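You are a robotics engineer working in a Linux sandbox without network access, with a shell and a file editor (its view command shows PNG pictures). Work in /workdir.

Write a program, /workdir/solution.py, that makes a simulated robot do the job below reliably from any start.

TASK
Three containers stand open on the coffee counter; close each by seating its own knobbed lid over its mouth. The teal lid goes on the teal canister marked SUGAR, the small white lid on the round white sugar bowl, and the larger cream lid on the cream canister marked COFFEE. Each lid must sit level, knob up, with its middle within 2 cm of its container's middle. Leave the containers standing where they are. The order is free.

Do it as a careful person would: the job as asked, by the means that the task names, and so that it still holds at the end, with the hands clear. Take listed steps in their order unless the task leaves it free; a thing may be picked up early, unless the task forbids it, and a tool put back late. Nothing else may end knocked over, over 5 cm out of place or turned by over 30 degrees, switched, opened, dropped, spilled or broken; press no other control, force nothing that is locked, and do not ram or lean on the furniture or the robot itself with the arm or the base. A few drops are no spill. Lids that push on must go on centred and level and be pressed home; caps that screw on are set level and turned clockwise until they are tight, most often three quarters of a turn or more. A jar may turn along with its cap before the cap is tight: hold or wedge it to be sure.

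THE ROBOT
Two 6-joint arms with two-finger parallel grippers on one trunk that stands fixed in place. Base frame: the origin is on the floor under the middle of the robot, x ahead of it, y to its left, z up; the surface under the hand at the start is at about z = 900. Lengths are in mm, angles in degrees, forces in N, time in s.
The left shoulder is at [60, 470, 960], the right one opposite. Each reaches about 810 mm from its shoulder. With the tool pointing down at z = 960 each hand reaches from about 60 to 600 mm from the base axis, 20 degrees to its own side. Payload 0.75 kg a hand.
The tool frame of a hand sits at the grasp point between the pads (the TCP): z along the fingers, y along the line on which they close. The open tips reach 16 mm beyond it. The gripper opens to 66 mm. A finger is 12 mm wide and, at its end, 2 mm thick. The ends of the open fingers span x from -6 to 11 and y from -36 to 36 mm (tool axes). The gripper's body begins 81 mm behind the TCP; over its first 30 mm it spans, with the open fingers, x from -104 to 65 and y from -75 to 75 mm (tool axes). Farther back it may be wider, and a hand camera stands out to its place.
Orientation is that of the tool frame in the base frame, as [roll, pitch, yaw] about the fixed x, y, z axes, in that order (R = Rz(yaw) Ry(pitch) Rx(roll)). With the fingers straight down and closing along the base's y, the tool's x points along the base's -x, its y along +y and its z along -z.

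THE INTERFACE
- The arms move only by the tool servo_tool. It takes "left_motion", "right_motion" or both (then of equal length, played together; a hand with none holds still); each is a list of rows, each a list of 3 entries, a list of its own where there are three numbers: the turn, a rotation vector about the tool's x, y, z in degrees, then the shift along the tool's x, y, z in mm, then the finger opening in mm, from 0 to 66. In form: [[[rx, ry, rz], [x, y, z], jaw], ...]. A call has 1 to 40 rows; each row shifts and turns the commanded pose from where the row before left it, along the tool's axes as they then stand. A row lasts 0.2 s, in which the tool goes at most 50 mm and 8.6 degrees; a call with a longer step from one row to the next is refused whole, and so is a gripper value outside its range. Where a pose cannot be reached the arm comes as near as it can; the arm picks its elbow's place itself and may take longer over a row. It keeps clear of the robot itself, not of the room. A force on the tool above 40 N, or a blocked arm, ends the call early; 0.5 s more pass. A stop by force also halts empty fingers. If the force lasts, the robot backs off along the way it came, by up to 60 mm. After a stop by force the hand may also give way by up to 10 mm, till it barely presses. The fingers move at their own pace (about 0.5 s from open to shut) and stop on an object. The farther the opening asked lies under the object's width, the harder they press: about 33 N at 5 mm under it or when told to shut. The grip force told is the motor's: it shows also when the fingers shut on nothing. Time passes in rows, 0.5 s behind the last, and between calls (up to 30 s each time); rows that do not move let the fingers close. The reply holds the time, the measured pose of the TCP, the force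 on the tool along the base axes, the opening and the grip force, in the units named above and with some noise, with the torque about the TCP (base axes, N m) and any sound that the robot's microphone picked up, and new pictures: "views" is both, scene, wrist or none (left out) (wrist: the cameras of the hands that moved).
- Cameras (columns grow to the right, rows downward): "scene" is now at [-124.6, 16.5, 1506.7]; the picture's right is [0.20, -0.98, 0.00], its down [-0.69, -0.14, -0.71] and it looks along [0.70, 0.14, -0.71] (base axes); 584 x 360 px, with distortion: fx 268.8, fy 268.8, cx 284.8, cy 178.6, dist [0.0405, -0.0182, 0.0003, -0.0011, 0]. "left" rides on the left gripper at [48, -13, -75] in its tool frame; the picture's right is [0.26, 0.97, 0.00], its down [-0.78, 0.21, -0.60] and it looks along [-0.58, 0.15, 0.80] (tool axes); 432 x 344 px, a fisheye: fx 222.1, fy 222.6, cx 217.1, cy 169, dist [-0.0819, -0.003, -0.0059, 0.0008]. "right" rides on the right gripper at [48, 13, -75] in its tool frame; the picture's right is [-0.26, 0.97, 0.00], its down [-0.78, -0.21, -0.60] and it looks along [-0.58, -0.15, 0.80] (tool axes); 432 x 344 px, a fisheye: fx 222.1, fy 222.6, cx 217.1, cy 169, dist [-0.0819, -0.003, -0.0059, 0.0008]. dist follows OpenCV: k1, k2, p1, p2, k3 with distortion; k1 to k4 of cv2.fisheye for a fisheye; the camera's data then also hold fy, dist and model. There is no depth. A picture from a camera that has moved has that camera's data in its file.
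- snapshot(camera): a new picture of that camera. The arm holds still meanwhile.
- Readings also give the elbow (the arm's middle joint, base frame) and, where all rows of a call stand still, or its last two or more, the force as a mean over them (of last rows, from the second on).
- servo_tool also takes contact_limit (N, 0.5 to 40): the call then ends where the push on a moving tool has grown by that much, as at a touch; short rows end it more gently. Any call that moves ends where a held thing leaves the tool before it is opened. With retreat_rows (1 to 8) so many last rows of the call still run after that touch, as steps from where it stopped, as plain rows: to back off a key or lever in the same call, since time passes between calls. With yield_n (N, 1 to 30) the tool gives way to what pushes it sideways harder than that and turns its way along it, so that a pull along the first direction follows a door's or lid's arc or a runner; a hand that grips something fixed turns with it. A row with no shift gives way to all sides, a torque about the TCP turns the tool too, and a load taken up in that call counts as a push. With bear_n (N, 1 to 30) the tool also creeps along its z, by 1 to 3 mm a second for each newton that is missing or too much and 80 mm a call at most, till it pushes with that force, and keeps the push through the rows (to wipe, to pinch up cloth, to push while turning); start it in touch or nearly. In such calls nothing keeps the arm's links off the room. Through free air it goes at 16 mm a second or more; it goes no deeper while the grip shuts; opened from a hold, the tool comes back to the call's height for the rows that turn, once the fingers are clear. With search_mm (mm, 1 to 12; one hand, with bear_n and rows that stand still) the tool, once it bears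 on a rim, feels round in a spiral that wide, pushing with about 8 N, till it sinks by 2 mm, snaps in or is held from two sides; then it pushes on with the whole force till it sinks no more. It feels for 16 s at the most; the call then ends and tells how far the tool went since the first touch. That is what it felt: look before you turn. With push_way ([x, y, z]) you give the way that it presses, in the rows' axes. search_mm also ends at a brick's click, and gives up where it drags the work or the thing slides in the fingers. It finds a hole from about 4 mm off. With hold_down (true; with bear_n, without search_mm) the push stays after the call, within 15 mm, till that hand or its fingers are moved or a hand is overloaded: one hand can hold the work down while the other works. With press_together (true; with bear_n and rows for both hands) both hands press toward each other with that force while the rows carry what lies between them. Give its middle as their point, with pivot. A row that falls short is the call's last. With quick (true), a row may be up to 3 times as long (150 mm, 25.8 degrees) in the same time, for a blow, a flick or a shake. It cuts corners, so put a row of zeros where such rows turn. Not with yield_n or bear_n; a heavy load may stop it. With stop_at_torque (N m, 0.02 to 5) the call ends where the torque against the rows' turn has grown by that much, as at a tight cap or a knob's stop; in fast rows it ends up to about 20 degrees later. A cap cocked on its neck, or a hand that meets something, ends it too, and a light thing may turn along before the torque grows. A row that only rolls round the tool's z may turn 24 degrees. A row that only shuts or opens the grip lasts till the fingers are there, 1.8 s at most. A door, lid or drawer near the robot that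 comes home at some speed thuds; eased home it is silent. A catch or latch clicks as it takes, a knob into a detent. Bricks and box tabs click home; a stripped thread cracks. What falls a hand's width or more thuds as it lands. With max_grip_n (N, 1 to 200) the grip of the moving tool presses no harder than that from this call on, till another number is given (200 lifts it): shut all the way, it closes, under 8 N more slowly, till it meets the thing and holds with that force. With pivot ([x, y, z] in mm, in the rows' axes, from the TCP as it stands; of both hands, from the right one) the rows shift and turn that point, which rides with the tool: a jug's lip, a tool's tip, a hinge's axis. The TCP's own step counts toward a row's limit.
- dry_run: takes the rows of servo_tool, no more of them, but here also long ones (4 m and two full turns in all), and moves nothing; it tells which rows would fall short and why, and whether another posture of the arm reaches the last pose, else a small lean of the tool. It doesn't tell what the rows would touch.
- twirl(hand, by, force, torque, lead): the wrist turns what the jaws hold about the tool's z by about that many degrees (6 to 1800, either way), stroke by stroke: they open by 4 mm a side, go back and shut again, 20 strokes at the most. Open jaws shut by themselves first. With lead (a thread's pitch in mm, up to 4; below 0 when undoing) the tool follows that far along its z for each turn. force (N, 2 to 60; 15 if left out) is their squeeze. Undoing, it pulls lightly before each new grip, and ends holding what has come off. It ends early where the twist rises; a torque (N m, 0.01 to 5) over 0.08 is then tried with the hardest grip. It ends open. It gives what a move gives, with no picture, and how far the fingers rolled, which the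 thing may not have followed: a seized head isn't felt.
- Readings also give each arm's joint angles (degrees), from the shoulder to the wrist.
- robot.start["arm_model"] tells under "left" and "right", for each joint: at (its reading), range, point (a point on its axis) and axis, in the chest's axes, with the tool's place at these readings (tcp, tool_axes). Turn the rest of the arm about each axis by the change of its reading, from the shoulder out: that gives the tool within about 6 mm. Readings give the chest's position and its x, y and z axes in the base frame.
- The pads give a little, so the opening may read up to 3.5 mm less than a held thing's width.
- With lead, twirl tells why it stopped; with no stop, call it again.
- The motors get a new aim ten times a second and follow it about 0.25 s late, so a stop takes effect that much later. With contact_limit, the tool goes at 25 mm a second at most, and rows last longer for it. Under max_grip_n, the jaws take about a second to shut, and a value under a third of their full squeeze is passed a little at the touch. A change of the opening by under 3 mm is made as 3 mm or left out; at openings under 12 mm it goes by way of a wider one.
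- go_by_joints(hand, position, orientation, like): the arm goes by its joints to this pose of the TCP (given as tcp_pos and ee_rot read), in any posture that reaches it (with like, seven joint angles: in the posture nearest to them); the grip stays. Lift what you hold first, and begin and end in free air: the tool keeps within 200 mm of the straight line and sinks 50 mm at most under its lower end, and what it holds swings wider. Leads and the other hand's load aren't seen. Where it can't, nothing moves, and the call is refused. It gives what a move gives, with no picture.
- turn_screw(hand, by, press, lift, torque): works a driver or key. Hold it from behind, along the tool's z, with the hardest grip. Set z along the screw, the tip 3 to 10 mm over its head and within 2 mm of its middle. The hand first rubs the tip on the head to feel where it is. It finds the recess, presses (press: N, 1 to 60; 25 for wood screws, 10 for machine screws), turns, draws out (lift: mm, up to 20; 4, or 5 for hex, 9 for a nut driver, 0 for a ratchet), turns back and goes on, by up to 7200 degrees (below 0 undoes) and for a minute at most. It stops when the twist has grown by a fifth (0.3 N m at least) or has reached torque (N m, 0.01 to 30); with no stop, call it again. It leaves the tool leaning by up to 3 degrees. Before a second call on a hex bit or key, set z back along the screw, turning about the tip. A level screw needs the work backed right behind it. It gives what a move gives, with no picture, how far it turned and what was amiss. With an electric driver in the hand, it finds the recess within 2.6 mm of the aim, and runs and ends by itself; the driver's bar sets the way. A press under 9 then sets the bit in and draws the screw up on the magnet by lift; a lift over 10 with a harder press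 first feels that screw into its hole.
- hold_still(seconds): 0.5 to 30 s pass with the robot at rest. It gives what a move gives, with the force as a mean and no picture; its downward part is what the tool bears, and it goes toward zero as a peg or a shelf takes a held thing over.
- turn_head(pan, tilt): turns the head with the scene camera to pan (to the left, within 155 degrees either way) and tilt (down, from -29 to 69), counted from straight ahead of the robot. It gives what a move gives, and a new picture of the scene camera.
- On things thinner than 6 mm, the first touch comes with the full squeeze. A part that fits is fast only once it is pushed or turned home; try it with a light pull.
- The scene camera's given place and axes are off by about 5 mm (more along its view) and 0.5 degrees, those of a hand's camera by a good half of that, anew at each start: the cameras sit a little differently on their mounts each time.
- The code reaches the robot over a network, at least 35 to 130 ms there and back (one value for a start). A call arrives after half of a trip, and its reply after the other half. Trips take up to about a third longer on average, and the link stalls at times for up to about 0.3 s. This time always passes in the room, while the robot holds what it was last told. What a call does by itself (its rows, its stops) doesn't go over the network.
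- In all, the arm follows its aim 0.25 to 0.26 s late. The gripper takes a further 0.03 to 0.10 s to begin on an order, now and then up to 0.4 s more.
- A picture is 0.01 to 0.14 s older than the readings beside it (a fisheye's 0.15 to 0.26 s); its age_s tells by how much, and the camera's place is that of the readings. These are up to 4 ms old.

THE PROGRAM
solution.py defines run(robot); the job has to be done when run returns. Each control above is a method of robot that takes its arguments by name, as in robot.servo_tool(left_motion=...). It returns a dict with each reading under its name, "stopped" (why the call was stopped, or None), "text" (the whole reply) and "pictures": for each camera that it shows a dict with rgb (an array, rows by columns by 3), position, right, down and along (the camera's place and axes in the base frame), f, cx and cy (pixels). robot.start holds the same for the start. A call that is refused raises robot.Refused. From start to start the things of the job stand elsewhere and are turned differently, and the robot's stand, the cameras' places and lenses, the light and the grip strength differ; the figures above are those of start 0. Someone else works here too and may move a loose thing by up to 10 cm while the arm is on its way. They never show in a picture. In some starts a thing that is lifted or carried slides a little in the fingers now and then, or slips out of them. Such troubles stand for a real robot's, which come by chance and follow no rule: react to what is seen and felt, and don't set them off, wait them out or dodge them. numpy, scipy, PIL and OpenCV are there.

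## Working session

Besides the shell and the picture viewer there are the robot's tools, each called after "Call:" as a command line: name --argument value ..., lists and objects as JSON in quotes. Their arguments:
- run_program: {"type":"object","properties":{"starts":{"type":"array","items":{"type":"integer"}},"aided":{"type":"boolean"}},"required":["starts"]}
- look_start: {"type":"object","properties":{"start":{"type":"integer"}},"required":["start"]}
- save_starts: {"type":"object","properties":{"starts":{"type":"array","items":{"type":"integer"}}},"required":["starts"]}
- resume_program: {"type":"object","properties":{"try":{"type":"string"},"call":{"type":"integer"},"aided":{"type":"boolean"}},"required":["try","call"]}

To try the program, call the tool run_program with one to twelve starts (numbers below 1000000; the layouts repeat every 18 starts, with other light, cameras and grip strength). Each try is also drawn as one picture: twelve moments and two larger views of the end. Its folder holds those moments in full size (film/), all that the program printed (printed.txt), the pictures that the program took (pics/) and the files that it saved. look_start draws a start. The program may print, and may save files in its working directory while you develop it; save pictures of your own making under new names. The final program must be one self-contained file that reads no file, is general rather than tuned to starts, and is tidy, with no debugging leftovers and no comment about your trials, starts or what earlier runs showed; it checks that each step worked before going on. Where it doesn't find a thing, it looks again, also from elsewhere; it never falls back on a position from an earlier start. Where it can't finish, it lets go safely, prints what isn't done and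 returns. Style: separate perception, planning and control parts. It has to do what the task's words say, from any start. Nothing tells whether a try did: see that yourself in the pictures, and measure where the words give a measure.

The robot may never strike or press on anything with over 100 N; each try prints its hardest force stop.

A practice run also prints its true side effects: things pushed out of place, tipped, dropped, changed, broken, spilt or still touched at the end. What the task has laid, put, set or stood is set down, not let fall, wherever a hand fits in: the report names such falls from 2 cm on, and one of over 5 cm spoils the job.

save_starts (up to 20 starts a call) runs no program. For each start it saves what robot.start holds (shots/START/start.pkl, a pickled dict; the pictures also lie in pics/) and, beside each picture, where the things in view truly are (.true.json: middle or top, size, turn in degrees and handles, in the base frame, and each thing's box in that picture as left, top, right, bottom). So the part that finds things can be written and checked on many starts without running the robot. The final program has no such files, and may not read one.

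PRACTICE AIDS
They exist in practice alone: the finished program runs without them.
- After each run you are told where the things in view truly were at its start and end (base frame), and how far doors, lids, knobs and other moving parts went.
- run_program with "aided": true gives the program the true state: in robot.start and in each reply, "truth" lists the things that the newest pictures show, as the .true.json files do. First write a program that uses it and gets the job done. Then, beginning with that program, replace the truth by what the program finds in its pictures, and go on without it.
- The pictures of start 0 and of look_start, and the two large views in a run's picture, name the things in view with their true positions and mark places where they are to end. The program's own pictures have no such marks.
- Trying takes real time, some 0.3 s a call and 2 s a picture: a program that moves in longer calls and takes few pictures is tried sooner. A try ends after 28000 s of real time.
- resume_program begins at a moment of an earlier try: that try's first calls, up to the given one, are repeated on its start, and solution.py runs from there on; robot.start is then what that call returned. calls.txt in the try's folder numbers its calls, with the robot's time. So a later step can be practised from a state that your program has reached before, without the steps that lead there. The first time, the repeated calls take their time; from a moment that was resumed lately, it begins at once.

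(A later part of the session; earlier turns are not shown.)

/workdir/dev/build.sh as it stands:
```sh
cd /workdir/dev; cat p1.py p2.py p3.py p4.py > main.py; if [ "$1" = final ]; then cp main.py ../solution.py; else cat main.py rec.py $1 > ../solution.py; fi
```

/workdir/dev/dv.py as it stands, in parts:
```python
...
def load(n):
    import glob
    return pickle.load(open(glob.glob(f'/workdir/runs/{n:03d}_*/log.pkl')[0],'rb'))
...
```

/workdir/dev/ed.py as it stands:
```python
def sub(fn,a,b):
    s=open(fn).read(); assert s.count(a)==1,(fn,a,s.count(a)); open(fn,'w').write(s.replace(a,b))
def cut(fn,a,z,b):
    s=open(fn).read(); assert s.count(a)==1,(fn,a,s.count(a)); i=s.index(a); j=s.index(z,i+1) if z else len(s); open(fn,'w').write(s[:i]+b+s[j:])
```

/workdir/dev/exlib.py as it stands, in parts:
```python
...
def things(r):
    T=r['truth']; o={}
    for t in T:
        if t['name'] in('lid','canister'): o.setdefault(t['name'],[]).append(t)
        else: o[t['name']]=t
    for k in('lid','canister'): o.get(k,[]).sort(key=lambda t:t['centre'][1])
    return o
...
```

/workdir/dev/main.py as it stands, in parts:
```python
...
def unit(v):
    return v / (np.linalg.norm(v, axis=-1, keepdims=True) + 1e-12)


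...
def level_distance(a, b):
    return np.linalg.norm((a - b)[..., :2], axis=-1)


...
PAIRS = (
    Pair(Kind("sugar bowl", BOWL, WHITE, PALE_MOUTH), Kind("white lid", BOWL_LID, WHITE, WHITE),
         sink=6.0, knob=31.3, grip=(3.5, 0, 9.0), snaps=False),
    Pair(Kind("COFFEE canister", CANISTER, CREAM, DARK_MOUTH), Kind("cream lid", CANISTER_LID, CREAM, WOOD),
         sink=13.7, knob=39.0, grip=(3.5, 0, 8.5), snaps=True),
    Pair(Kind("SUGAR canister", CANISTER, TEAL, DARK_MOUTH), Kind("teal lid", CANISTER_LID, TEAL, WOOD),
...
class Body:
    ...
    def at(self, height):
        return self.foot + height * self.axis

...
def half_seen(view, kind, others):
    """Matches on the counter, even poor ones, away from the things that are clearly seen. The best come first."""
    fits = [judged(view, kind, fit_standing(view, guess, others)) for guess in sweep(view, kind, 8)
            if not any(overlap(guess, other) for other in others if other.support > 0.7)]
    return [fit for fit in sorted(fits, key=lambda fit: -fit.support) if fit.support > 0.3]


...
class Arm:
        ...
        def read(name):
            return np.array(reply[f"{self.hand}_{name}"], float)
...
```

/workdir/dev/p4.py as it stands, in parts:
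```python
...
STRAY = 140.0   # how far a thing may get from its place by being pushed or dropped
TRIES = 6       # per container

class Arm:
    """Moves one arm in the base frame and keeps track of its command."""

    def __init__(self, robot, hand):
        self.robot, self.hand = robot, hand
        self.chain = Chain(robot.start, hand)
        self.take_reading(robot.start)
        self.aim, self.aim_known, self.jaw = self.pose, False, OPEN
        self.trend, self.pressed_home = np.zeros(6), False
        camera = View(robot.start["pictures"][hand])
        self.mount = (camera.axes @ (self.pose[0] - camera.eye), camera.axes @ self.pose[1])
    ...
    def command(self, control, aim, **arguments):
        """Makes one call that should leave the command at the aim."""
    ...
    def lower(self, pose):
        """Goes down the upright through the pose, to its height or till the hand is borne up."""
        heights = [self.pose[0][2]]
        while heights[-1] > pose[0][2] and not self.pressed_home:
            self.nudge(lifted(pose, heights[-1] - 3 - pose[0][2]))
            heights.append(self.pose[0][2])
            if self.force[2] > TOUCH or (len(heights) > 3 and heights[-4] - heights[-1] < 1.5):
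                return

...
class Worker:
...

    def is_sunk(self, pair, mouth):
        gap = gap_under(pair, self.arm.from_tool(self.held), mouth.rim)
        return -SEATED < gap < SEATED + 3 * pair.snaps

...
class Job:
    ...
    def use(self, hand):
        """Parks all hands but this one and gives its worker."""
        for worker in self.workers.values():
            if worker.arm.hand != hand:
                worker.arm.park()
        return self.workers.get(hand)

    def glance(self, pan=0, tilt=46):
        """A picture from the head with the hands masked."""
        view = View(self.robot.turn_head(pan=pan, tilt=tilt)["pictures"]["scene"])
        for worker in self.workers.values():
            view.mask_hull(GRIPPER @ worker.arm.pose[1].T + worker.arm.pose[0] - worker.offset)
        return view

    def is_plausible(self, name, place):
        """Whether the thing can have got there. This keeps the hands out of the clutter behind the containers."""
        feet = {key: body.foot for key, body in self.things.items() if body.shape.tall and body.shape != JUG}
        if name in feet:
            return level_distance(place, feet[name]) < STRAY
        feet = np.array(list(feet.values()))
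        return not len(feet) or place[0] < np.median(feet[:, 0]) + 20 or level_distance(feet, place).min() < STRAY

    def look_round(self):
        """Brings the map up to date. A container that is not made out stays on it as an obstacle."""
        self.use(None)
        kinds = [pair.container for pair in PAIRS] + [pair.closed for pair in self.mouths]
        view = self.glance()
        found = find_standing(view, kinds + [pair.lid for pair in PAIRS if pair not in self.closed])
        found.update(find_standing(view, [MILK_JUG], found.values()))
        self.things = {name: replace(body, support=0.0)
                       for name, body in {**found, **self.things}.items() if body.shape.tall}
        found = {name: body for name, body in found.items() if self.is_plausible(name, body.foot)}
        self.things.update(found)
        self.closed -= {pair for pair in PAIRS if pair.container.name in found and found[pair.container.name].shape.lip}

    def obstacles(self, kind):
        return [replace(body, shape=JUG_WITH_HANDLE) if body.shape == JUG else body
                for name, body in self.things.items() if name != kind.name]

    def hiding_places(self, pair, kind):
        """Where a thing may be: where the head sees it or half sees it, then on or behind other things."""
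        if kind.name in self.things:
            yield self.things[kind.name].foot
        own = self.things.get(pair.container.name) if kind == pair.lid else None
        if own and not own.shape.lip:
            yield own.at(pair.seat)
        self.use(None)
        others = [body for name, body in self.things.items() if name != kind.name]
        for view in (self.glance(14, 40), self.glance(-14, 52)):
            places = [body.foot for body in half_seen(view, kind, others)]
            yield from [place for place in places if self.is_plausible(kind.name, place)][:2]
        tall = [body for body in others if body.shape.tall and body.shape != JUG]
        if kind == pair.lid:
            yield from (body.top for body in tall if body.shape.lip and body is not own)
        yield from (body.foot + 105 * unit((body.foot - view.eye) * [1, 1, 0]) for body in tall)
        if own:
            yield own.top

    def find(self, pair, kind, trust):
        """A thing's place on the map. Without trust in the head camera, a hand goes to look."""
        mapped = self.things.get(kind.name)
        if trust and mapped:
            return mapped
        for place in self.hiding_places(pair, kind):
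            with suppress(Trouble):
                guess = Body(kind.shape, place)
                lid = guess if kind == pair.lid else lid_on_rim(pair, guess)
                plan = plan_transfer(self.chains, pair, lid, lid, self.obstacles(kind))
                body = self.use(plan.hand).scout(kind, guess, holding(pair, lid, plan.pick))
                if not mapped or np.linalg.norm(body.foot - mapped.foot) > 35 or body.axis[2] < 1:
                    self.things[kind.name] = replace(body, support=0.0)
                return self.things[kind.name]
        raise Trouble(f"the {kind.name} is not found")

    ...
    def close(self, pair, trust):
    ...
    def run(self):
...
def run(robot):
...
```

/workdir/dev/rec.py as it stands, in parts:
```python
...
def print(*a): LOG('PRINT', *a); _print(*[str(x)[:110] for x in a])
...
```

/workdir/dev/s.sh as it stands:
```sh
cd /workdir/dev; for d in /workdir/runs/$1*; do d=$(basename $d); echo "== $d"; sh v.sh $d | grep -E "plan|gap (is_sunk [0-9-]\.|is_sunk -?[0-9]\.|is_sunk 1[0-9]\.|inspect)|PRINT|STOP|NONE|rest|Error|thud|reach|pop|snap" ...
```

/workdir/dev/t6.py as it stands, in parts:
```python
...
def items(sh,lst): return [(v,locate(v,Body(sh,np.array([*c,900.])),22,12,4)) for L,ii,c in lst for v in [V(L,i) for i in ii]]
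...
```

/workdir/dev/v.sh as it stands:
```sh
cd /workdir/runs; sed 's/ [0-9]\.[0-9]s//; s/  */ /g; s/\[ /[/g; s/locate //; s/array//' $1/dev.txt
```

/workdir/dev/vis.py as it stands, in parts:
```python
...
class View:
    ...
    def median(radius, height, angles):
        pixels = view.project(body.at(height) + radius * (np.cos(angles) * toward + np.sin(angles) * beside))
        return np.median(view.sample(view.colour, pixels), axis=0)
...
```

```bash
cd /workdir/dev && sh s.sh 015 | sed 's/TEXT heard: //g; s/ \[[-0-9. ]*\]|/|/g; s/: the held thing[^|]*//g' | cut -c1-200 | awk '!s[substr($0,1,38)]++ || !/NONE/' | head -60; python3 - <<'E'
import pickle,glob
for d in sorted(glob.glob('/workdir/runs/01[1-5]_*')+glob.glob('/workdir/runs/007_start8')):
    L=pickle.load(open(d+'/log.pkl','rb'))
    for j,(n,q) in enumerate(L):
        if 'left the tool' in str(q.get('stopped')):
            h='left' if '(left' in q['stopped'] else 'right'
            k=max(i for i in range(j) if L[i][0]=='servo_tool'); p=L[k][1]
            f=lambda q:[(t['centre'],t['tilt']) for t in q['truth'] if 'lid' in t['name']]
            a,b=f(p),f(L[j+5][1])
            print(d[-11:],j,p[h+'_tcp_pos'],q[h+'_tcp_pos'],round(q['t']-p['t'],1),q.get('heard'),[x for x in a if x not in b],[x for x in b if x not in a])
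    if '015' in d: print('  end',f(L[-1][1]))
E
```

```text
== 015_start0
 5 plan white lid ('left', 48, 4.3, [0, 30]) t 12.30| 25 STOP stopped in row 10 (left hand)| 28 PRINT sugar bowl: stopped in row 10 (left hand)
  plan white lid ('right', 24, 0.1, [0, 0]) t 62.80
  plan white lid ('right', 48, 2.1, [0, 0]) t 69.70
  plan white lid ('left', 48, 4.4, [0, 30]) t 74.60| 73 sunk 8.98 1.79| 89 sunk 1.80 0.75| 94 insp 1.55 0.97 [0.3 -0.4 0.9]
  plan cream lid ('right', 36, 0.3, [0, 0]) t 176.60|126 PRINT COFFEE canister: INJECTED loss 3.0
  plan cream lid ('right', 36, 0.1, [0, 0]) t 236.40|144 sunk 2.29 0.90|146 snap|153 pop|154 snap|157 insp -0.47 0.63 [2.4 -0.6 -1.1]
  plan teal lid ('left', 30, 0.0, [0, 0]) t 291.00|181 STOP stopped in row 8 (left hand)|184 PRINT SUGAR canister: stopped in row 8 (left hand)
  plan teal lid ('left', 30, 0.0, [0, 0]) t 337.40
  plan teal lid ('left', 30, 0.0, [0, 0]) t 342.90
  plan teal lid ('left', 30, 0.0, [0, 0]) t 348.00|232 snap|233 sunk 1.04 1.06|241 insp -0.42 0.28|
== 015_start1
 5 plan white lid ('left', 36, 0.5, [0, 0]) t 12.10| 33 PRINT sugar bowl: INJECTED loss 12.0
  plan white lid ('right', 30, 0.0, [0, 0]) t 63.90| 65 sunk 12.53 14.29| 65 sunk 12.53 14.29| 66 rest| 81 PRINT sugar bowl: there is no free way to carry the lid
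  plan white lid ('left', 36, 0.1, [0, 0]) t 147.60
  plan white lid ('left', 42, 0.6, [0, 0]) t 156.20
  plan white lid ('left', 42, 0.6, [0, 0]) t 161.10|123 sunk 0.54 1.77|128 insp -0.44 0.66 [3.1 2.6 -0.6]
  plan cream lid ('right', 30, 0.0, [0, 0]) t 224.60|159 PRINT COFFEE canister: INJECTED loss 3.0
  plan cream lid ('left', 30, 0.0, [0, 0]) t 281.70|165 cream lid NONE [301.1 407.2 895.1] true [370.0, 250.0, 922.0] 0
  plan cream lid ('left', 30, 0.4, [-15, -15]) t 288.60
  plan cream lid ('left', 36, 0.3, [0, 0]) t 300.10|173 cream lid NONE [565.7 129.5 984.7] true [466.0, -15.0, 976.0] 0
  plan cream lid ('right', 66, 20.5, [65, 65]) t 307.20|176 cream lid NONE [609.6 -173.5 898. ] true [501.0, -160.0, 1006.0] 13
  plan cream lid ('right', 30, 0.0, [0, 0]) t 321.90|190 sunk 3.13 1.57|192 snap|199 insp 0.11 0.77 [2.8 -6.3 -0.5]
  plan teal lid ('left', 36, 0.4, [0, 0]) t 366.60|230 PRINT SUGAR canister: INJECTED loss 22.0
  plan teal lid ('right', 66, 20.7, [65, 65]) t 423.60|236 teal lid NONE [608.9 -180. 897.9] true [503.0, -158.0, 998.0] 0
  plan teal lid ('left', 36, 0.3, [0, 0]) t 432.20|239 teal lid NONE [571.5 130.7 985.6] true [466.0, -15.0, 976.0] 0|239 PRINT SUGAR canister: the teal lid is not found
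  plan teal lid ('right', 66, 20.6, [65, 65]) t 459.10|245 teal lid NONE [608.4 -179.4 897.9] true [503.0, -158.0, 998.0] 0
== 015_start7
 5 plan white lid ('right', 48, 4.5, [30, -15]) t 11.90| 25 STOP stopped in row 7 (right hand)| 28 PRINT sugar bowl: stopped in row 7 (right hand)
  plan white lid ('left', 30, 0.0, [0, 0]) t 62.30
  plan white lid ('right', 48, 6.2, [0, -15]) t 70.50
  plan white lid ('right', 48, 4.5, [30, -15]) t 84.20| 71 sunk 0.47 0.64| 76 insp 1.39 1.04 [2. 1.1 0.7]
  plan cream lid ('right', 30, 0.0, [0, 0]) t 153.90| 98 STOP stopped in row 8 (right hand)|101 PRINT COFFEE canister: stopped in row 8 (right hand)
  plan cream lid ('right', 30, 0.0, [0, 0]) t 198.20
  plan cream lid ('right', 30, 0.0, [0, 0]) t 203.80
  plan cream lid ('right', 30, 0.0, [0, 0]) t 209.50|145 snap|146 sunk 0.34 0.35|153 insp -0.13 0.71 [1.2 3.5 -0.7]
  plan teal lid ('left', 30, 0.0, [0, 0]) t 278.70|184 PRINT SUGAR canister: INJECTED loss 22.0
  plan teal lid ('right', 30, 0.0, [0, 0]) t 335.00|189 TEXT right hand out of reach, approached as far as the arm can: row 7 (row 7: the arm can't take that pose
  plan teal lid ('right', 30, 0.0, [0, 0]) t 395.50|210 TEXT right hand out of reach, approached as far as the arm can: row 7 (row 7: the arm can't take that pose
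/007_start8 87 [427.9, -2.9, 946.8] [429.5, -1.4, 1018.4] 2.9 None [([434.0, 9.0, 918.0], 1)] [([432.0, 13.0, 918.0], 0)]
/007_start8 223 [425.4, -1.8, 945.2] [426.5, -2.6, 1021.1] 3.0 None [([433.0, 12.0, 918.0], 0)] [([430.0, 14.0, 918.0], 0)]
/011_start5 115 [322.5, 203.1, 936.9] [322.4, 201.8, 1008.1] 3.0 None [([320.0, 199.0, 922.0], 0)] [([326.0, 204.0, 922.0], 0)]
/013_start8 25 [476.3, -6.0, 944.3] [477.2, -7.0, 1047.6] 3.3 None [([485.0, 7.0, 918.0], 0)] [([485.0, 8.0, 918.0], 0)]
/013_start8 55 [473.3, -8.1, 943.8] [473.5, -8.8, 1030.6] 3.3 None [([485.0, 8.0, 918.0], 0)] [([486.0, 5.0, 918.0], 0)]
/015_start0 25 [410.5, -119.3, 937.4] [411.9, -118.7, 1020.4] 3.3 None [([410.0, -124.0, 918.0], 0)] [([410.0, -125.0, 918.0], 0)]
/015_start0 181 [371.4, 251.4, 944.2] [371.4, 252.6, 1040.2] 3.3 None [([370.0, 250.0, 922.0], 0)] [([372.0, 250.0, 922.0], 0)]
  end [([460.0, 157.0, 998.0], 0), ([526.0, 25.0, 976.0], 0), ([572.0, -151.0, 997.0], 0)]
  end [([405.0, 238.0, 922.0], 146), ([466.0, -15.0, 976.0], 0), ([503.0, -158.0, 998.0], 0)]
/015_start7 25 [310.2, -72.8, 937.2] [309.0, -72.9, 1011.6] 3.0 None [([312.0, -74.0, 918.0], 0)] [([311.0, -75.0, 918.0], 0)]
/015_start7 98 [370.1, -292.7, 949.8] [371.1, -292.3, 1057.9] 3.5 None [([370.0, -300.0, 922.0], 0)] [([366.0, -298.0, 922.0], 0)]
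  end [([303.0, 263.0, 922.0], 146), ([598.0, -17.0, 976.0], 0), ([542.0, -189.0, 998.0], 0)]
```

```bash
cd /workdir/dev && python3 - <<'E'
import pickle,glob,re,collections,numpy as np
np.set_printoptions(precision=2,suppress=True,linewidth=200)
S=collections.defaultdict(list); H=collections.defaultdict(list); K=collections.defaultdict(list); G=collections.defaultdict(list)
for d in sorted(glob.glob('/workdir/runs/01[2-5]_*')):
    for i,name,gf,ga,r,a in pickle.load(open(d+'/fits.pkl','rb')):
        if r: S[name+(' held' if a==('held',) else '')].append(r[2])
    lines=open(d+'/dev.txt').read().split('\n')
    for k,l in enumerate(lines):
        if ' found ' in l and 'not found' not in l:
            for m in re.finditer(r'(?:found |; )([A-Za-z *]+?) \[[^\]]*\] (\d\.\d\d)',l): H[m[1].strip()].append(float(m[2]))
        m=re.search(r'gap inspect (\S+) (\S+) \[(.*)\]',l)
        if m: v=np.array(m[3].split(),float); G['insp'].append((float(m[1]),float(m[2]),np.hypot(*v[:2])))
        m=re.search(r'gap is_sunk (-\d\d\.)',l)
        if m:
            m2=re.search(r'locate (\w+) lid.*knob \[(.*)\]',lines[k-1]); 
            if m2: K[('white' if m2[1]=='white' else 'cap','STOP' in lines[k+1])].append(np.array(m2[2].split(),float))
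for D in (S,H):
    for k,v in sorted(D.items()): print(f'{k:22}',len(v),np.percentile(v,[0,2,10,50]))
    print()
for k,v in K.items(): print(k,len(v),np.mean(v,0),np.min(v,0),np.max(v,0))
print(np.percentile(G['insp'],[0,5,50,95,100],axis=0).T)
E
```

```text
COFFEE canister        67 [0.82 0.83 0.84 0.9 ]
SUGAR canister         67 [0.77 0.78 0.8  0.83]
cream lid              130 [0.5  0.69 0.73 0.8 ]
cream lid held         124 [0.66 0.67 0.78 0.84]
sugar bowl             91 [0.65 0.67 0.73 0.79]
teal lid               108 [0.81 0.81 0.84 0.91]
teal lid held          124 [0.78 0.8  0.82 0.86]
white lid              145 [0.68 0.7  0.74 0.83]
white lid held         142 [0.66 0.7  0.76 0.85]

COFFEE                 53 [0.56 0.8  0.81 0.84]
COFFEE *               55 [0.63 0.64 0.66 0.7 ]
SUGAR c                89 [0.89 0.89 0.91 0.93]
SUGAR c*               19 [0.72 0.73 0.77 0.79]
cream l                52 [0.57 0.59 0.62 0.68]
milk ju                107 [0.59 0.59 0.64 0.7 ]
sugar b                29 [0.71 0.71 0.73 0.77]
sugar b*               79 [0.52 0.72 0.73 0.76]
teal li                76 [0.84 0.84 0.85 0.88]
white l                29 [0.65 0.67 0.71 0.78]

('white', False) 22 [ 2.98 -0.21  8.2 ] [ 1.3 -1.   6.8] [4.1 0.9 9.5]
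('cap', False) 42 [3.15 0.1  8.85] [ 1.7 -0.9  6.7] [ 4.9  1.2 10.8]
('white', True) 4 [2.58 0.35 8.58] [ 1.7 -0.7  8.1] [3.8 0.8 8.9]
('cap', True) 2 [3.45 0.05 8.2 ] [ 3.2 -0.7  8.2] [3.7 0.8 8.2]
[[-1.92 -1.48 -0.13  1.39  2.21]
 [ 0.13  0.18  0.71  1.37  1.63]
 [ 0.36  0.8   2.77  6.02  6.91]]
```

```bash
cd /workdir/runs && grep -E "cream lid.*\] 0\.[56][0-9] |COFFEE  \[[^]]*\] 0\.5|sugar b\* \[[^]]*\] 0\.5" 01[2-5]_*/dev.txt | sed 's/  */ /g' | cut -c1-230; grep -E "cream l \[[^]]*\] 0\.(5|6[0-2])" 01[2-5]_*/dev.txt | sed 's/  */ /g; s/found.*cream l/cream/' | cut -c1-60
```

```text
013_start8/dev.txt:133 locate cream lid [ 425.9 -192.4 903.4] d [ 0.1 -0.3 0.2] ax [ 1.1 -2.8] 0.67 0.0s true [420.0, -200.0, 922.0] 0 | knob [ 4.1 -0.8 8.6] gap 19.9
014_start26/dev.txt: 80 locate cream lid [ 425.9 -191.3 902.8] d [1.5 0.5 1.5] ax [ 0. -3.1] 0.68 0.1s true [420.0, -200.0, 922.0] 0
014_start26/dev.txt: 84 locate cream lid [ 426. -192. 902.9] d [-0. -0.4 -0.4] ax [ 1.1 -2.8] 0.66 0.0s true [420.0, -200.0, 922.0] 0 | knob [ 2.3 -0.9 9.9] gap 19.8
014_start44/dev.txt: 66 locate cream lid [ 425.7 -192.5 902.8] d [0.6 0.2 0.8] ax [ 0.3 -3. ] 0.69 0.1s true [420.0, -200.0, 922.0] 0
014_start44/dev.txt: 68 locate cream lid [ 426.1 -193.7 902.5] d [ 0.1 -0.5 -0.2] ax [ 1.6 -2. ] 0.66 0.0s true [421.0, -201.0, 922.0] 0 | knob [ 2.1 -0.7 7.9] gap 19.7
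014_start8/dev.txt: 69 locate cream lid [ 424.4 -191.5 903.4] d [-0. -0.8 0.4] ax [ 1.1 -2.8] 0.67 0.0s true [419.0, -199.0, 922.0] 0 | knob [ 1.7 -0.7 9.2] gap 19.9
015_start1/dev.txt: 35 found SUGAR c [564. 124.] 0.93; teal li [372. 246.] 0.87; COFFEE [ 497. -156.] 0.82; white l [530. -20.] 0.72; cream l [ 361. -250.] 0.68; sugar b* [426. -17.] 0.52
015_start1/dev.txt:161 found SUGAR c [565. 124.] 0.93; teal li [372. 246.] 0.85; sugar b* [464. -19.] 0.79; COFFEE [493. 349.] 0.56
015_start1/dev.txt:169 locate cream lid [555.9 419.7 904.2] d [55. 5.4 9.3] ax [ 0.2 -12.9] 0.50 1.6s true [370.0, 250.0, 922.0] 0
015_start1/dev.txt:178 locate cream lid [ 511.9 -153.2 973.7] d [ 5.7 1.6 -13.9] ax [ 2.6 -11.8] 0.68 1.5s true [501.0, -160.0, 1006.0] 13
012_start16/dev.txt: 5 cream [ 356. -143.] 0.59
012_start16/dev.txt: 17 cream [ 357. -142.] 0.62
012_start16/dev.txt: 68 cream [ 356. -143.] 0.57
012_start6/dev.txt: 51 cream [ 323. -243.] 0.61
013_start8/dev.txt: 61 cream [ 414. -200.] 0.62
014_start23/dev.txt: 5 cream [ 317. -293.] 0.61
014_start27/dev.txt: 5 cream [ 322. -286.] 0.62
014_start27/dev.txt: 47 cream [ 322. -286.] 0.61
```

```bash
cd /workdir/dev && python3 - <<'E'
from ed import *
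cut('p4.py','''        feet = {key: body.foot''','''    def look_round''','''        if name in self.things and self.things[name].shape.tall:
            return level_distance(place, self.things[name].foot) < STRAY
        feet = np.array([body.foot for body in self.containers()])
        return not len(feet) or place[0] < np.median(feet[:, 0]) + 20 or level_distance(feet, place).min() < STRAY

''')
sub('p4.py','''    def is_plausible(''','''    def containers(self):
        return [self.things[pair.container.name] for pair in PAIRS if pair.container.name in self.things]

    def is_plausible(''')
cut('p4.py','''        own = self.things.get(''','''    def find(''','''        own = self.things.get(pair.container.name) if kind == pair.lid else None
        if own and not (own.shape.lip and own.support):    # it is not seen to be open
            yield own.at(pair.seat)
        self.use(None)
        others = [body for name, body in self.things.items() if name != kind.name]
        for view in (self.glance(14, 40), self.glance(-14, 52)):
            places = [body.foot for body in half_seen(view, kind, others)]
            yield from [place for place in places if self.is_plausible(kind.name, place)][:2]
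        yield from (body.foot + 105 * unit((body.foot - view.eye) * [1, 1, 0]) for body in self.containers())
        if kind == pair.lid:
            yield from (body.top for body in sorted(self.containers(), key=lambda body: body is own) if body.shape.lip)

''')
E
cat > inj2.py <<'E'

# ---- fault injection: the head misses things; a container seems moved once
_fs = find_standing
_miss = {}
def find_standing(view, kinds, known=()):
    if not _miss: _miss['n'] = ("cream lid", "white lid") if view.eye[1] * 1000 % 2 < 1 else ("cream lid", "sugar bowl")
    return {k: b for k, b in _fs(view, kinds, known).items() if k not in _miss['n'] or (b.shape.tall and not b.shape.lip)}
_hm, _cnt = has_moved, []
def has_moved(*a):
    _cnt.append(1); return len(_cnt) == 3 or _hm(*a)
E
sh build.sh inj2.py
```

```text
(no output)
```

Call:
run_program --starts '[3,16,17]' --aided true

```text
start 3: the program ran to its end; ended at 508 s after 314 calls; force stops 0; side effects: none; picture: runs/016_start3/film.png
truly, at the start (base frame, mm): lid middle [370.0, 150.0, 922.0], turned -90.0 degrees; canister middle [460.0, 60.0, 945.0], turned -90.0 degrees; sugar bowl lid middle [402.0, -195.0, 918.0], turned 80.0 degrees; sugar bowl middle [483.0, -63.0, 932.0], turned -105.0 degrees; lid middle [370.0, -350.0, 922.0], turned -90.0 degrees; canister middle [574.0, -254.0, 945.0], turned -103.0 degrees; milk jug middle [565.0, 187.0, 955.0], turned -118.0 degrees; blue latte cup middle [576.0, 334.0, 932.0], turned 110.0 degrees; steam wand middle [707.0, 204.0, 1097.0], turned to -0.0 degrees (shut 0.0, open 45.0); two-cup button middle [699.0, 224.0, 1180.0], slid to -0.0 (shut 0.0, open 2.0); top coffee cabinet drawer middle [505.0, 250.0, 771.0], slid to 0.0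 (shut 0.0, open 475.0)
truly, at the end (base frame, mm): lid middle [460.0, 59.0, 998.0], turned -89.0 degrees; canister middle [460.0, 59.0, 945.0], turned -90.0 degrees; sugar bowl lid middle [484.0, -61.0, 976.0], turned 82.0 degrees; sugar bowl middle [484.0, -62.0, 932.0], turned -104.0 degrees; lid middle [575.0, -255.0, 998.0], turned -88.0 degrees; canister middle [575.0, -255.0, 945.0], turned -104.0 degrees; blue latte cup middle [576.0, 334.0, 932.0], turned 110.0 degrees; bar cloth middle [618.0, -403.0, 901.0], its own corners [[539.0, -318.0, 901.0], [534.0, -477.0, 901.0], [693.0, -484.0, 903.0], [698.0, -325.0, 901.0]], 100% lying open; grind button middle [696.0, 374.0, 1168.0], slid to -0.0 (shut 0.0, open 2.0); power button middle [702.0, 374.0, 1192.0], slid to -0.0 (shut 0.0, open 2.0); dose dial middle [693.0, 331.0, 1176.0], turned to 60.0 degrees (shut 0.0, open 60.0); milk jug middle [565.0, 187.0, 955.0], turned -118.0 degrees
truly, parts that move: steam wand turns from 0 (shut) to 45 (open) degrees: -0 at the start, -0 to -0 on the way, -0 at the end; two-cup button slides from 0 (shut) to 2 (open) mm: -0 at the start, -0 to -0 on the way, -0 at the end; top coffee cabinet drawer slides from 0 (shut) to 475 (open) mm: 0 at the start, 0 to 0 on the way, 0 at the end; grind button slides from 0 (shut) to 2 (open) mm: -0 at the start, -0 to -0 on the way, -0 at the end; power button slides from 0 (shut) to 2 (open) mm: -0 at the start, -0 to -0 on the way, -0 at the end; dose dial turns from 0 (shut) to 60 (open) degrees: 60 at the start, 60 to 60 on the way, 60 at the end; steam dial turns from 0 (shut) to 60 (open) degrees: 0 at the start, 0 to 0 on the way, 0 at the end; one-cup button slides from 0 (shut) to 2 (open) mm: -0 at the start,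 -0 to -0 on the way, -0 at the end
sugar bowl: stopped in row 10 (right hand): the held thing left the tool; the commanded pose is now the measur
sugar bowl: stopped in row 7 (right hand): the held thing left the tool; the commanded pose is now the measure
sugar bowl: stopped in row 10 (right hand): the held thing left the tool; the commanded pose is now the measur
sugar bowl: the sugar bowl has been moved

start 16: the program ran to its end; ended at 401 s after 242 calls; force stops 0; side effects: none; picture: runs/016_start16/film.png
truly, at the start (base frame, mm): lid middle [370.0, 350.0, 922.0], turned -90.0 degrees; canister middle [383.0, 186.0, 945.0], turned 165.0 degrees; sugar bowl lid middle [327.0, 42.0, 918.0], turned 68.0 degrees; sugar bowl middle [554.0, 52.0, 932.0], turned 90.0 degrees; lid middle [370.0, -150.0, 922.0], turned -90.0 degrees; canister middle [489.0, -62.0, 945.0], turned -81.0 degrees; milk jug middle [565.0, 387.0, 955.0], turned -118.0 degrees; bar cloth middle [618.0, -203.0, 901.0], its own corners [[539.0, -118.0, 901.0], [534.0, -277.0, 901.0], [693.0, -284.0, 903.0], [698.0, -125.0, 901.0]], 100% lying open
truly, at the end (base frame, mm): lid middle [387.0, 187.0, 998.0], turned -105.0 degrees; canister middle [387.0, 187.0, 945.0], turned 165.0 degrees; sugar bowl lid middle [554.0, 52.0, 976.0], turned 39.0 degrees; sugar bowl middle [554.0, 52.0, 932.0], turned 90.0 degrees; lid middle [494.0, -60.0, 997.0], turned -90.0 degrees; canister middle [494.0, -60.0, 945.0], turned -81.0 degrees; milk jug middle [565.0, 387.0, 955.0], turned -118.0 degrees; blue latte cup middle [576.0, 534.0, 932.0], turned 110.0 degrees; dose dial middle [693.0, 531.0, 1176.0], turned to 60.0 degrees (shut 0.0, open 60.0); one-cup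 button middle [699.0, 455.0, 1180.0], slid to -0.0 (shut 0.0, open 2.0); program button middle [699.0, 486.0, 1180.0], slid to -0.0 (shut 0.0, open 2.0); two-cup button middle [699.0, 424.0, 1180.0], slid to -0.0 (shut 0.0, open 2.0); top coffee cabinet drawer middle [505.0, 450.0, 771.0], slid to 0.0 (shut 0.0, open 475.0); grind button middle [696.0, 574.0, 1168.0], slid to -0.0 (shut 0.0, open 2.0); steam wand middle [707.0, 404.0, 1097.0], turned to -0.0 degrees (shut 0.0, open 45.0); power button middle [702.0, 574.0, 1192.0], slid to -0.0 (shut 0.0, open 2.0)
truly, parts that move: dose dial turns from 0 (shut) to 60 (open) degrees: 60 at the start, 60 to 60 on the way, 60 at the end; program button slides from 0 (shut) to 2 (open) mm: -0 at the start, -0 to -0 on the way, -0 at the end; one-cup button slides from 0 (shut) to 2 (open) mm: -0 at the start, -0 to -0 on the way, -0 at the end; two-cup button slides from 0 (shut) to 2 (open) mm: -0 at the start, -0 to -0 on the way, -0 at the end; grind button slides from 0 (shut) to 2 (open) mm: -0 at the start, -0 to -0 on the way, -0 at the end; top coffee cabinet drawer slides from 0 (shut) to 475 (open) mm: 0 at the start, 0 to 0 on the way, 0 at the end; steam wand turns from 0 (shut) to 45 (open) degrees: -0 at the start, -0 to -0 on the way, -0 at the end; power button slides from 0 (shut) to 2 (open) mm: -0 at the start, -0 to -0 on the way, -0 at the end
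SUGAR canister: the SUGAR canister has been moved
SUGAR canister: stopped in row 7 (left hand): the held thing left the tool; the commanded pose is now the meas

start 17: the program ran to its end; ended at 411 s after 240 calls; force stops 0; side effects: none; picture: runs/016_start17/film.png
truly, at the start (base frame, mm): lid middle [320.0, 200.0, 922.0], turned -90.0 degrees; canister middle [440.0, 69.0, 945.0], turned 169.0 degrees; sugar bowl lid middle [259.0, -50.0, 918.0], turned 149.0 degrees; sugar bowl middle [558.0, -29.0, 932.0], turned 94.0 degrees; lid middle [320.0, -300.0, 922.0], turned -90.0 degrees; canister middle [407.0, -119.0, 945.0], turned 118.0 degrees; milk jug middle [515.0, 237.0, 955.0], turned -118.0 degrees; steam wand middle [657.0, 254.0, 1097.0], turned to -0.0 degrees (shut 0.0, open 45.0); blue latte cup middle [526.0, 384.0, 932.0], turned 110.0 degrees; two-cup button middle [649.0, 274.0, 1180.0], slid to -0.0 (shut 0.0, open 2.0); one-cup button middle [649.0, 305.0, 1180.0], slid to -0.0 (shut 0.0, open 2.0); top coffee cabinet drawer middle [455.0, 300.0, 771.0], slid to 0.0 (shut 0.0, open 475.0); bar cloth middle [568.0, -353.0, 901.0], its own corners [[489.0, -268.0, 901.0], [484.0, -427.0, 901.0], [643.0, -434.0, 903.0], [648.0, -275.0, 901.0]], 100% lying open; program button middle [649.0, 336.0, 1180.0], slid to -0.0 (shut 0.0, open 2.0)
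truly, at the end (base frame, mm): lid middle [442.0, 68.0, 998.0], turned -90.0 degrees; canister middle [442.0, 68.0, 945.0], turned 169.0 degrees; sugar bowl lid middle [560.0, -28.0, 976.0], turned 140.0 degrees; sugar bowl middle [559.0, -28.0, 932.0], turned 95.0 degrees; lid middle [411.0, -119.0, 998.0], turned -76.0 degrees; canister middle [411.0, -119.0, 945.0], turned 118.0 degrees; blue latte cup middle [526.0, 384.0, 932.0], turned 110.0 degrees; grind button middle [646.0, 424.0, 1168.0], slid to -0.0 (shut 0.0, open 2.0); dose dial middle [643.0, 381.0, 1176.0], turned to 60.0 degrees (shut 0.0, open 60.0); milk jug middle [515.0, 237.0, 955.0], turned -118.0 degrees; power button middle [652.0, 424.0, 1192.0], slid to -0.0 (shut 0.0, open 2.0); bar cloth middle [568.0, -353.0, 901.0], its own corners [[489.0, -268.0, 901.0], [484.0, -427.0, 901.0], [643.0, -434.0, 903.0], [648.0, -275.0, 901.0]], 100% lying open; program button middle [649.0, 336.0, 1180.0], slid to -0.0 (shut 0.0, open 2.0); one-cup button middle [649.0, 305.0, 1180.0], slid to -0.0 (shut 0.0, open 2.0); portafilter middle [635.0, 336.0, 1104.0], turned -104.0 degrees; two-cup button middle [649.0, 274.0, 1180.0], slid to -0.0 (shut 0.0, open 2.0)
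truly, parts that move: steam wand turns from 0 (shut) to 45 (open) degrees: -0 at the start, -0 to -0 on the way, -0 at the end; two-cup button slides from 0 (shut) to 2 (open) mm: -0 at the start, -0 to -0 on the way, -0 at the end; one-cup button slides from 0 (shut) to 2 (open) mm: -0 at the start, -0 to -0 on the way, -0 at the end; top coffee cabinet drawer slides from 0 (shut) to 475 (open) mm: 0 at the start, 0 to 0 on the way, 0 at the end; program button slides from 0 (shut) to 2 (open) mm: -0 at the start, -0 to -0 on the way, -0 at the end; grind button slides from 0 (shut) to 2 (open) mm: -0 at the start, -0 to -0 on the way, -0 at the end; dose dial turns from 0 (shut) to 60 (open) degrees: 60 at the start, 60 to 60 on the way, 60 at the end; power button slides from 0 (shut) to 2 (open) mm: -0 at the start, -0 to -0 on the way, -0 at the end
COFFEE canister: stopped in row 6 (right hand): the held thing left the tool; the commanded pose is now the me
SUGAR canister: the SUGAR canister has been moved
```

```bash
cd /workdir/dev && python3 - <<'E'
from ed import *
sub('p4.py','TRIES = 6 ','TRIES = 9 ')
for f in ('p1.py','p2.py','p3.py','p4.py'):
    s=open(f).read().strip('\n')
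    open(f,'w').write(s+('\n' if f=='p4.py' else '\n\n\n'))
E
sh build.sh final; cd /workdir; awk 'length>120{print FILENAME": "FNR": "length}' solution.py; grep -nE "truth|LOG|pickle|open\(|start [0-9]|trial|debug|TODO" solution.py; wc -l solution.py; python3 - <<'E'
import ast,re,collections
src=open('/workdir/solution.py').read(); t=ast.parse(src)
words=collections.Counter(re.findall(r'[A-Za-z_]\w*',src))
names=set()
for n in ast.walk(t):
    if isinstance(n,(ast.FunctionDef,ast.ClassDef)): names.add(n.name)
    if isinstance(n,ast.Name) and isinstance(n.ctx,ast.Store): names.add(n.id)
    if isinstance(n,ast.Attribute) and isinstance(n.ctx,ast.Store): names.add(n.attr)
    if isinstance(n,ast.alias): names.add(n.asname or n.name)
print('once:',[n for n in names if words[n]<2])
for f in ast.walk(t):
    if isinstance(f,ast.FunctionDef):
        loads={n.id for n in ast.walk(f) if isinstance(n,ast.Name) and isinstance(n.ctx,ast.Load)}
        st={n.id for n in ast.walk(f) if isinstance(n,ast.Name) and isinstance(n.ctx,ast.Store)}|{a.arg for a in f.args.args}
        u=st-loads-{'_'}
        if u: print(f.name,u)
E
sed -n '/^class Job/,$p' solution.py
```

```text
1296 solution.py
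once: []
class Job:
    """Keeps the head camera's map of the counter and closes the containers one by one."""

    def __init__(self, robot):
        self.robot = robot
        self.workers = {hand: Worker(Arm(robot, hand)) for hand in HANDS}
        self.chains = {hand: worker.arm.chain for hand, worker in self.workers.items()}
        self.things, self.mouths, self.closed = {}, {}, set()

    def use(self, hand):
        """Parks all hands but this one and gives its worker."""
        for worker in self.workers.values():
            if worker.arm.hand != hand:
                worker.arm.park()
        return self.workers.get(hand)

    def glance(self, pan=0, tilt=46):
        """A picture from the head with the hands masked."""
        view = View(self.robot.turn_head(pan=pan, tilt=tilt)["pictures"]["scene"])
        for worker in self.workers.values():
            view.mask_hull(GRIPPER @ worker.arm.pose[1].T + worker.arm.pose[0] - worker.offset)
        return view

    def containers(self):
        return [self.things[pair.container.name] for pair in PAIRS if pair.container.name in self.things]

    def is_plausible(self, name, place):
        """Whether the thing can have got there. This keeps the hands out of the clutter behind the containers."""
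        if name in self.things and self.things[name].shape.tall:
            return level_distance(place, self.things[name].foot) < STRAY
        feet = np.array([body.foot for body in self.containers()])
        return not len(feet) or place[0] < np.median(feet[:, 0]) + 20 or level_distance(feet, place).min() < STRAY

    def look_round(self):
        """Brings the map up to date. A container that is not made out stays on it as an obstacle."""
        self.use(None)
        kinds = [pair.container for pair in PAIRS] + [pair.closed for pair in self.mouths]
        view = self.glance()
        found = find_standing(view, kinds + [pair.lid for pair in PAIRS if pair not in self.closed])
        found.update(find_standing(view, [MILK_JUG], found.values()))
        self.things = {name: replace(body, support=0.0)
                       for name, body in {**found, **self.things}.items() if body.shape.tall}
        found = {name: body for name, body in found.items() if self.is_plausible(name, body.foot)}
        self.things.update(found)
        self.closed -= {pair for pair in PAIRS if pair.container.name in found and found[pair.container.name].shape.lip}

    def obstacles(self, kind):
        return [replace(body, shape=JUG_WITH_HANDLE) if body.shape == JUG else body
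                for name, body in self.things.items() if name != kind.name]

    def hiding_places(self, pair, kind):
        """Where a thing may be: where the head sees it or half sees it, then on or behind other things."""
        if kind.name in self.things:
            yield self.things[kind.name].foot
        own = self.things.get(pair.container.name) if kind == pair.lid else None
        if own and not (own.shape.lip and own.support):    # it is not seen to be open
            yield own.at(pair.seat)
        self.use(None)
        others = [body for name, body in self.things.items() if name != kind.name]
        for view in (self.glance(14, 40), self.glance(-14, 52)):
            places = [body.foot for body in half_seen(view, kind, others)]
            yield from [place for place in places if self.is_plausible(kind.name, place)][:2]
        yield from (body.foot + 105 * unit((body.foot - view.eye) * [1, 1, 0]) for body in self.containers())
        if kind == pair.lid:
            yield from (body.top for body in sorted(self.containers(), key=lambda body: body is own) if body.shape.lip)

    def find(self, pair, kind, trust):
        """A thing's place on the map. Without trust in the head camera, a hand goes to look."""
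        mapped = self.things.get(kind.name)
        if trust and mapped:
            return mapped
        for place in self.hiding_places(pair, kind):
            with suppress(Trouble):
                guess = Body(kind.shape, place)
                lid = guess if kind == pair.lid else lid_on_rim(pair, guess)
                plan = plan_transfer(self.chains, pair, lid, lid, self.obstacles(kind))
                body = self.use(plan.hand).scout(kind, guess, holding(pair, lid, plan.pick))
                if not mapped or np.linalg.norm(body.foot - mapped.foot) > 35 or body.axis[2] < 1:
                    self.things[kind.name] = replace(body, support=0.0)
                return self.things[kind.name]
        raise Trouble(f"the {kind.name} is not found")

    def prepare(self, pair, lid, trust):
        """The measured mouth and the axes with which to take the lid, which may lie on that mouth already."""
        mouth = self.mouths.get(pair)
        if mouth and lid.foot[2] > COUNTER + 30 and level_distance(lid.foot, mouth.rim.foot) < 65:
            return mouth, swing(UP, lid.axis) @ mouth.axes
        container = self.find(pair, pair.container, trust)
        if not beside(lid, [container]):
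            raise Trouble("the mouth is covered and cannot be measured")
        plan = plan_transfer(self.chains, pair, lid, lid_on_rim(pair, container), self.obstacles(pair.lid))
        self.mouths[pair] = self.use(plan.hand).survey(pair, container, plan.place)
        return self.mouths[pair], plan.pick

    def carry_over(self, pair, worker, mouth):
        """Takes the held lid into the mouth, provided that the container still stands there."""
        worker.bring(pair, mouth.rim, mouth.axes, self.obstacles(pair.lid))
        container, lid = self.things[pair.container.name], worker.arm.from_tool(worker.held).moved(-worker.offset)
        others = [lid, *beside(container, self.things.values())]
        if has_moved(self.glance(), replace(container, shape=pair.container.shape), others):
            raise Trouble(f"the {pair.container.name} has been moved")
        worker.seat(pair, mouth)

    def set_aside(self, pair, worker, origin):
        """Puts the held lid down as near as may be to where it came from."""
        view, bodies = self.glance(), self.obstacles(pair.lid)
        bodies += find_standing(view, [other.container for other in PAIRS if other not in self.closed]).values()
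        spots = sorted(bare_spots(view, pair.lid.shape.radius + 12), key=lambda spot: level_distance(spot, origin))
        worker.put_down(pair, [origin] * bool(origin[2] < COUNTER + 15) + spots, bodies)

    def close(self, pair, trust):
        lid = self.find(pair, pair.lid, trust)
        mouth, axes = self.prepare(pair, lid, trust)
        worker = self.use(mouth.hand)
        worker.arm.pressed_home = mouth.pressed_home
        try:
            worker.pick(pair, lid, axes)
            del self.things[pair.lid.name]
            if not worker.is_sunk(pair, mouth):
                self.carry_over(pair, worker, mouth)
            if pair.snaps:
                worker.arm.press()
        except Trouble:
            if worker.loaded and not worker.is_sunk(pair, mouth):
                with suppress(Trouble):
                    self.set_aside(pair, worker, lid.foot)
            raise
        finally:
            if worker.held:
                worker.let_go()
            mouth.pressed_home = worker.arm.pressed_home
        worker.inspect(pair, mouth)
        self.closed.add(pair)
        self.things[pair.container.name].shape = pair.closed.shape

    def run(self):
        tries = dict.fromkeys(PAIRS, 0)
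        while True:
            self.look_round()
            waiting = [pair for pair in PAIRS if pair not in self.closed and tries[pair] < TRIES]
            if not waiting:
                return
            pair = min(waiting, key=lambda pair: tries[pair] // 3)
            tries[pair] += 1
            try:
                self.close(pair, trust=tries[pair] == 1)
            except Trouble as trouble:
                print(f"{pair.container.name}: {trouble}")


def run(robot):
    job = Job(robot)
    try:
        job.run()
    except Trouble as trouble:
        print(trouble)
    for pair in PAIRS:
        if pair not in job.closed:
            print(f"Not done: the {pair.container.name} is not closed with the {pair.lid.name}.")
```

```bash
cd /workdir/dev && python3 - <<'E'
from ed import *
sub('p4.py','TRIES = 9       # per container','TRIES = 10      # per container; the later half only after the others have had their turn')
sub('p4.py','key=lambda pair: tries[pair] // 3)','key=lambda pair: tries[pair] >= TRIES / 2)')
sub('p4.py','''to its height or till the hand is borne up."""
        heights = [self.pose[0][2]]
''','''to its height, a snap, or till the hand is borne up."""
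        heights, self.pressed_home = [self.pose[0][2]], False
''')
sub('p4.py','''    def close(self, pair, trust):
''','''    def close(self, pair, trust):
        """One attempt at a container. Whatever goes wrong, a lid in the fingers is set down before they open."""
''')
sub('p4.py','''    def run(self):
''','''    def run(self):
        """Works till a last look round, with both hands parked, leaves nothing to do or to try."""
''')
sub('p4.py','''    def obstacles(self, kind):
''','''    def obstacles(self, kind):
        """All that is on the map except the thing of this kind."""
''')
sub('p4.py','''    def is_sunk(self, pair, mouth):
''','''    def is_sunk(self, pair, mouth):
        """Whether the held lid is down at its seat, or so nearly that pressing will do the rest."""
''')
sub('p4.py','''    """Moves one arm in the base frame and keeps track of its command."""
''','''    """Moves one arm in the base frame.

    It keeps track of its command (aim), of how its joints last turned (trend), and of whether the
    lid that it works on has snapped on and not popped off since (pressed_home).
    """
''')
E
sh build.sh final; cd /workdir; awk 'length>120{print FILENAME": "FNR": "length}' solution.py; python3 -c "import solution"; md5sum solution.py; cp solution.py dev/final_v1.py
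```

```text
6ec05c5fae9b4b9d699f2e6bf729a359  solution.py
```

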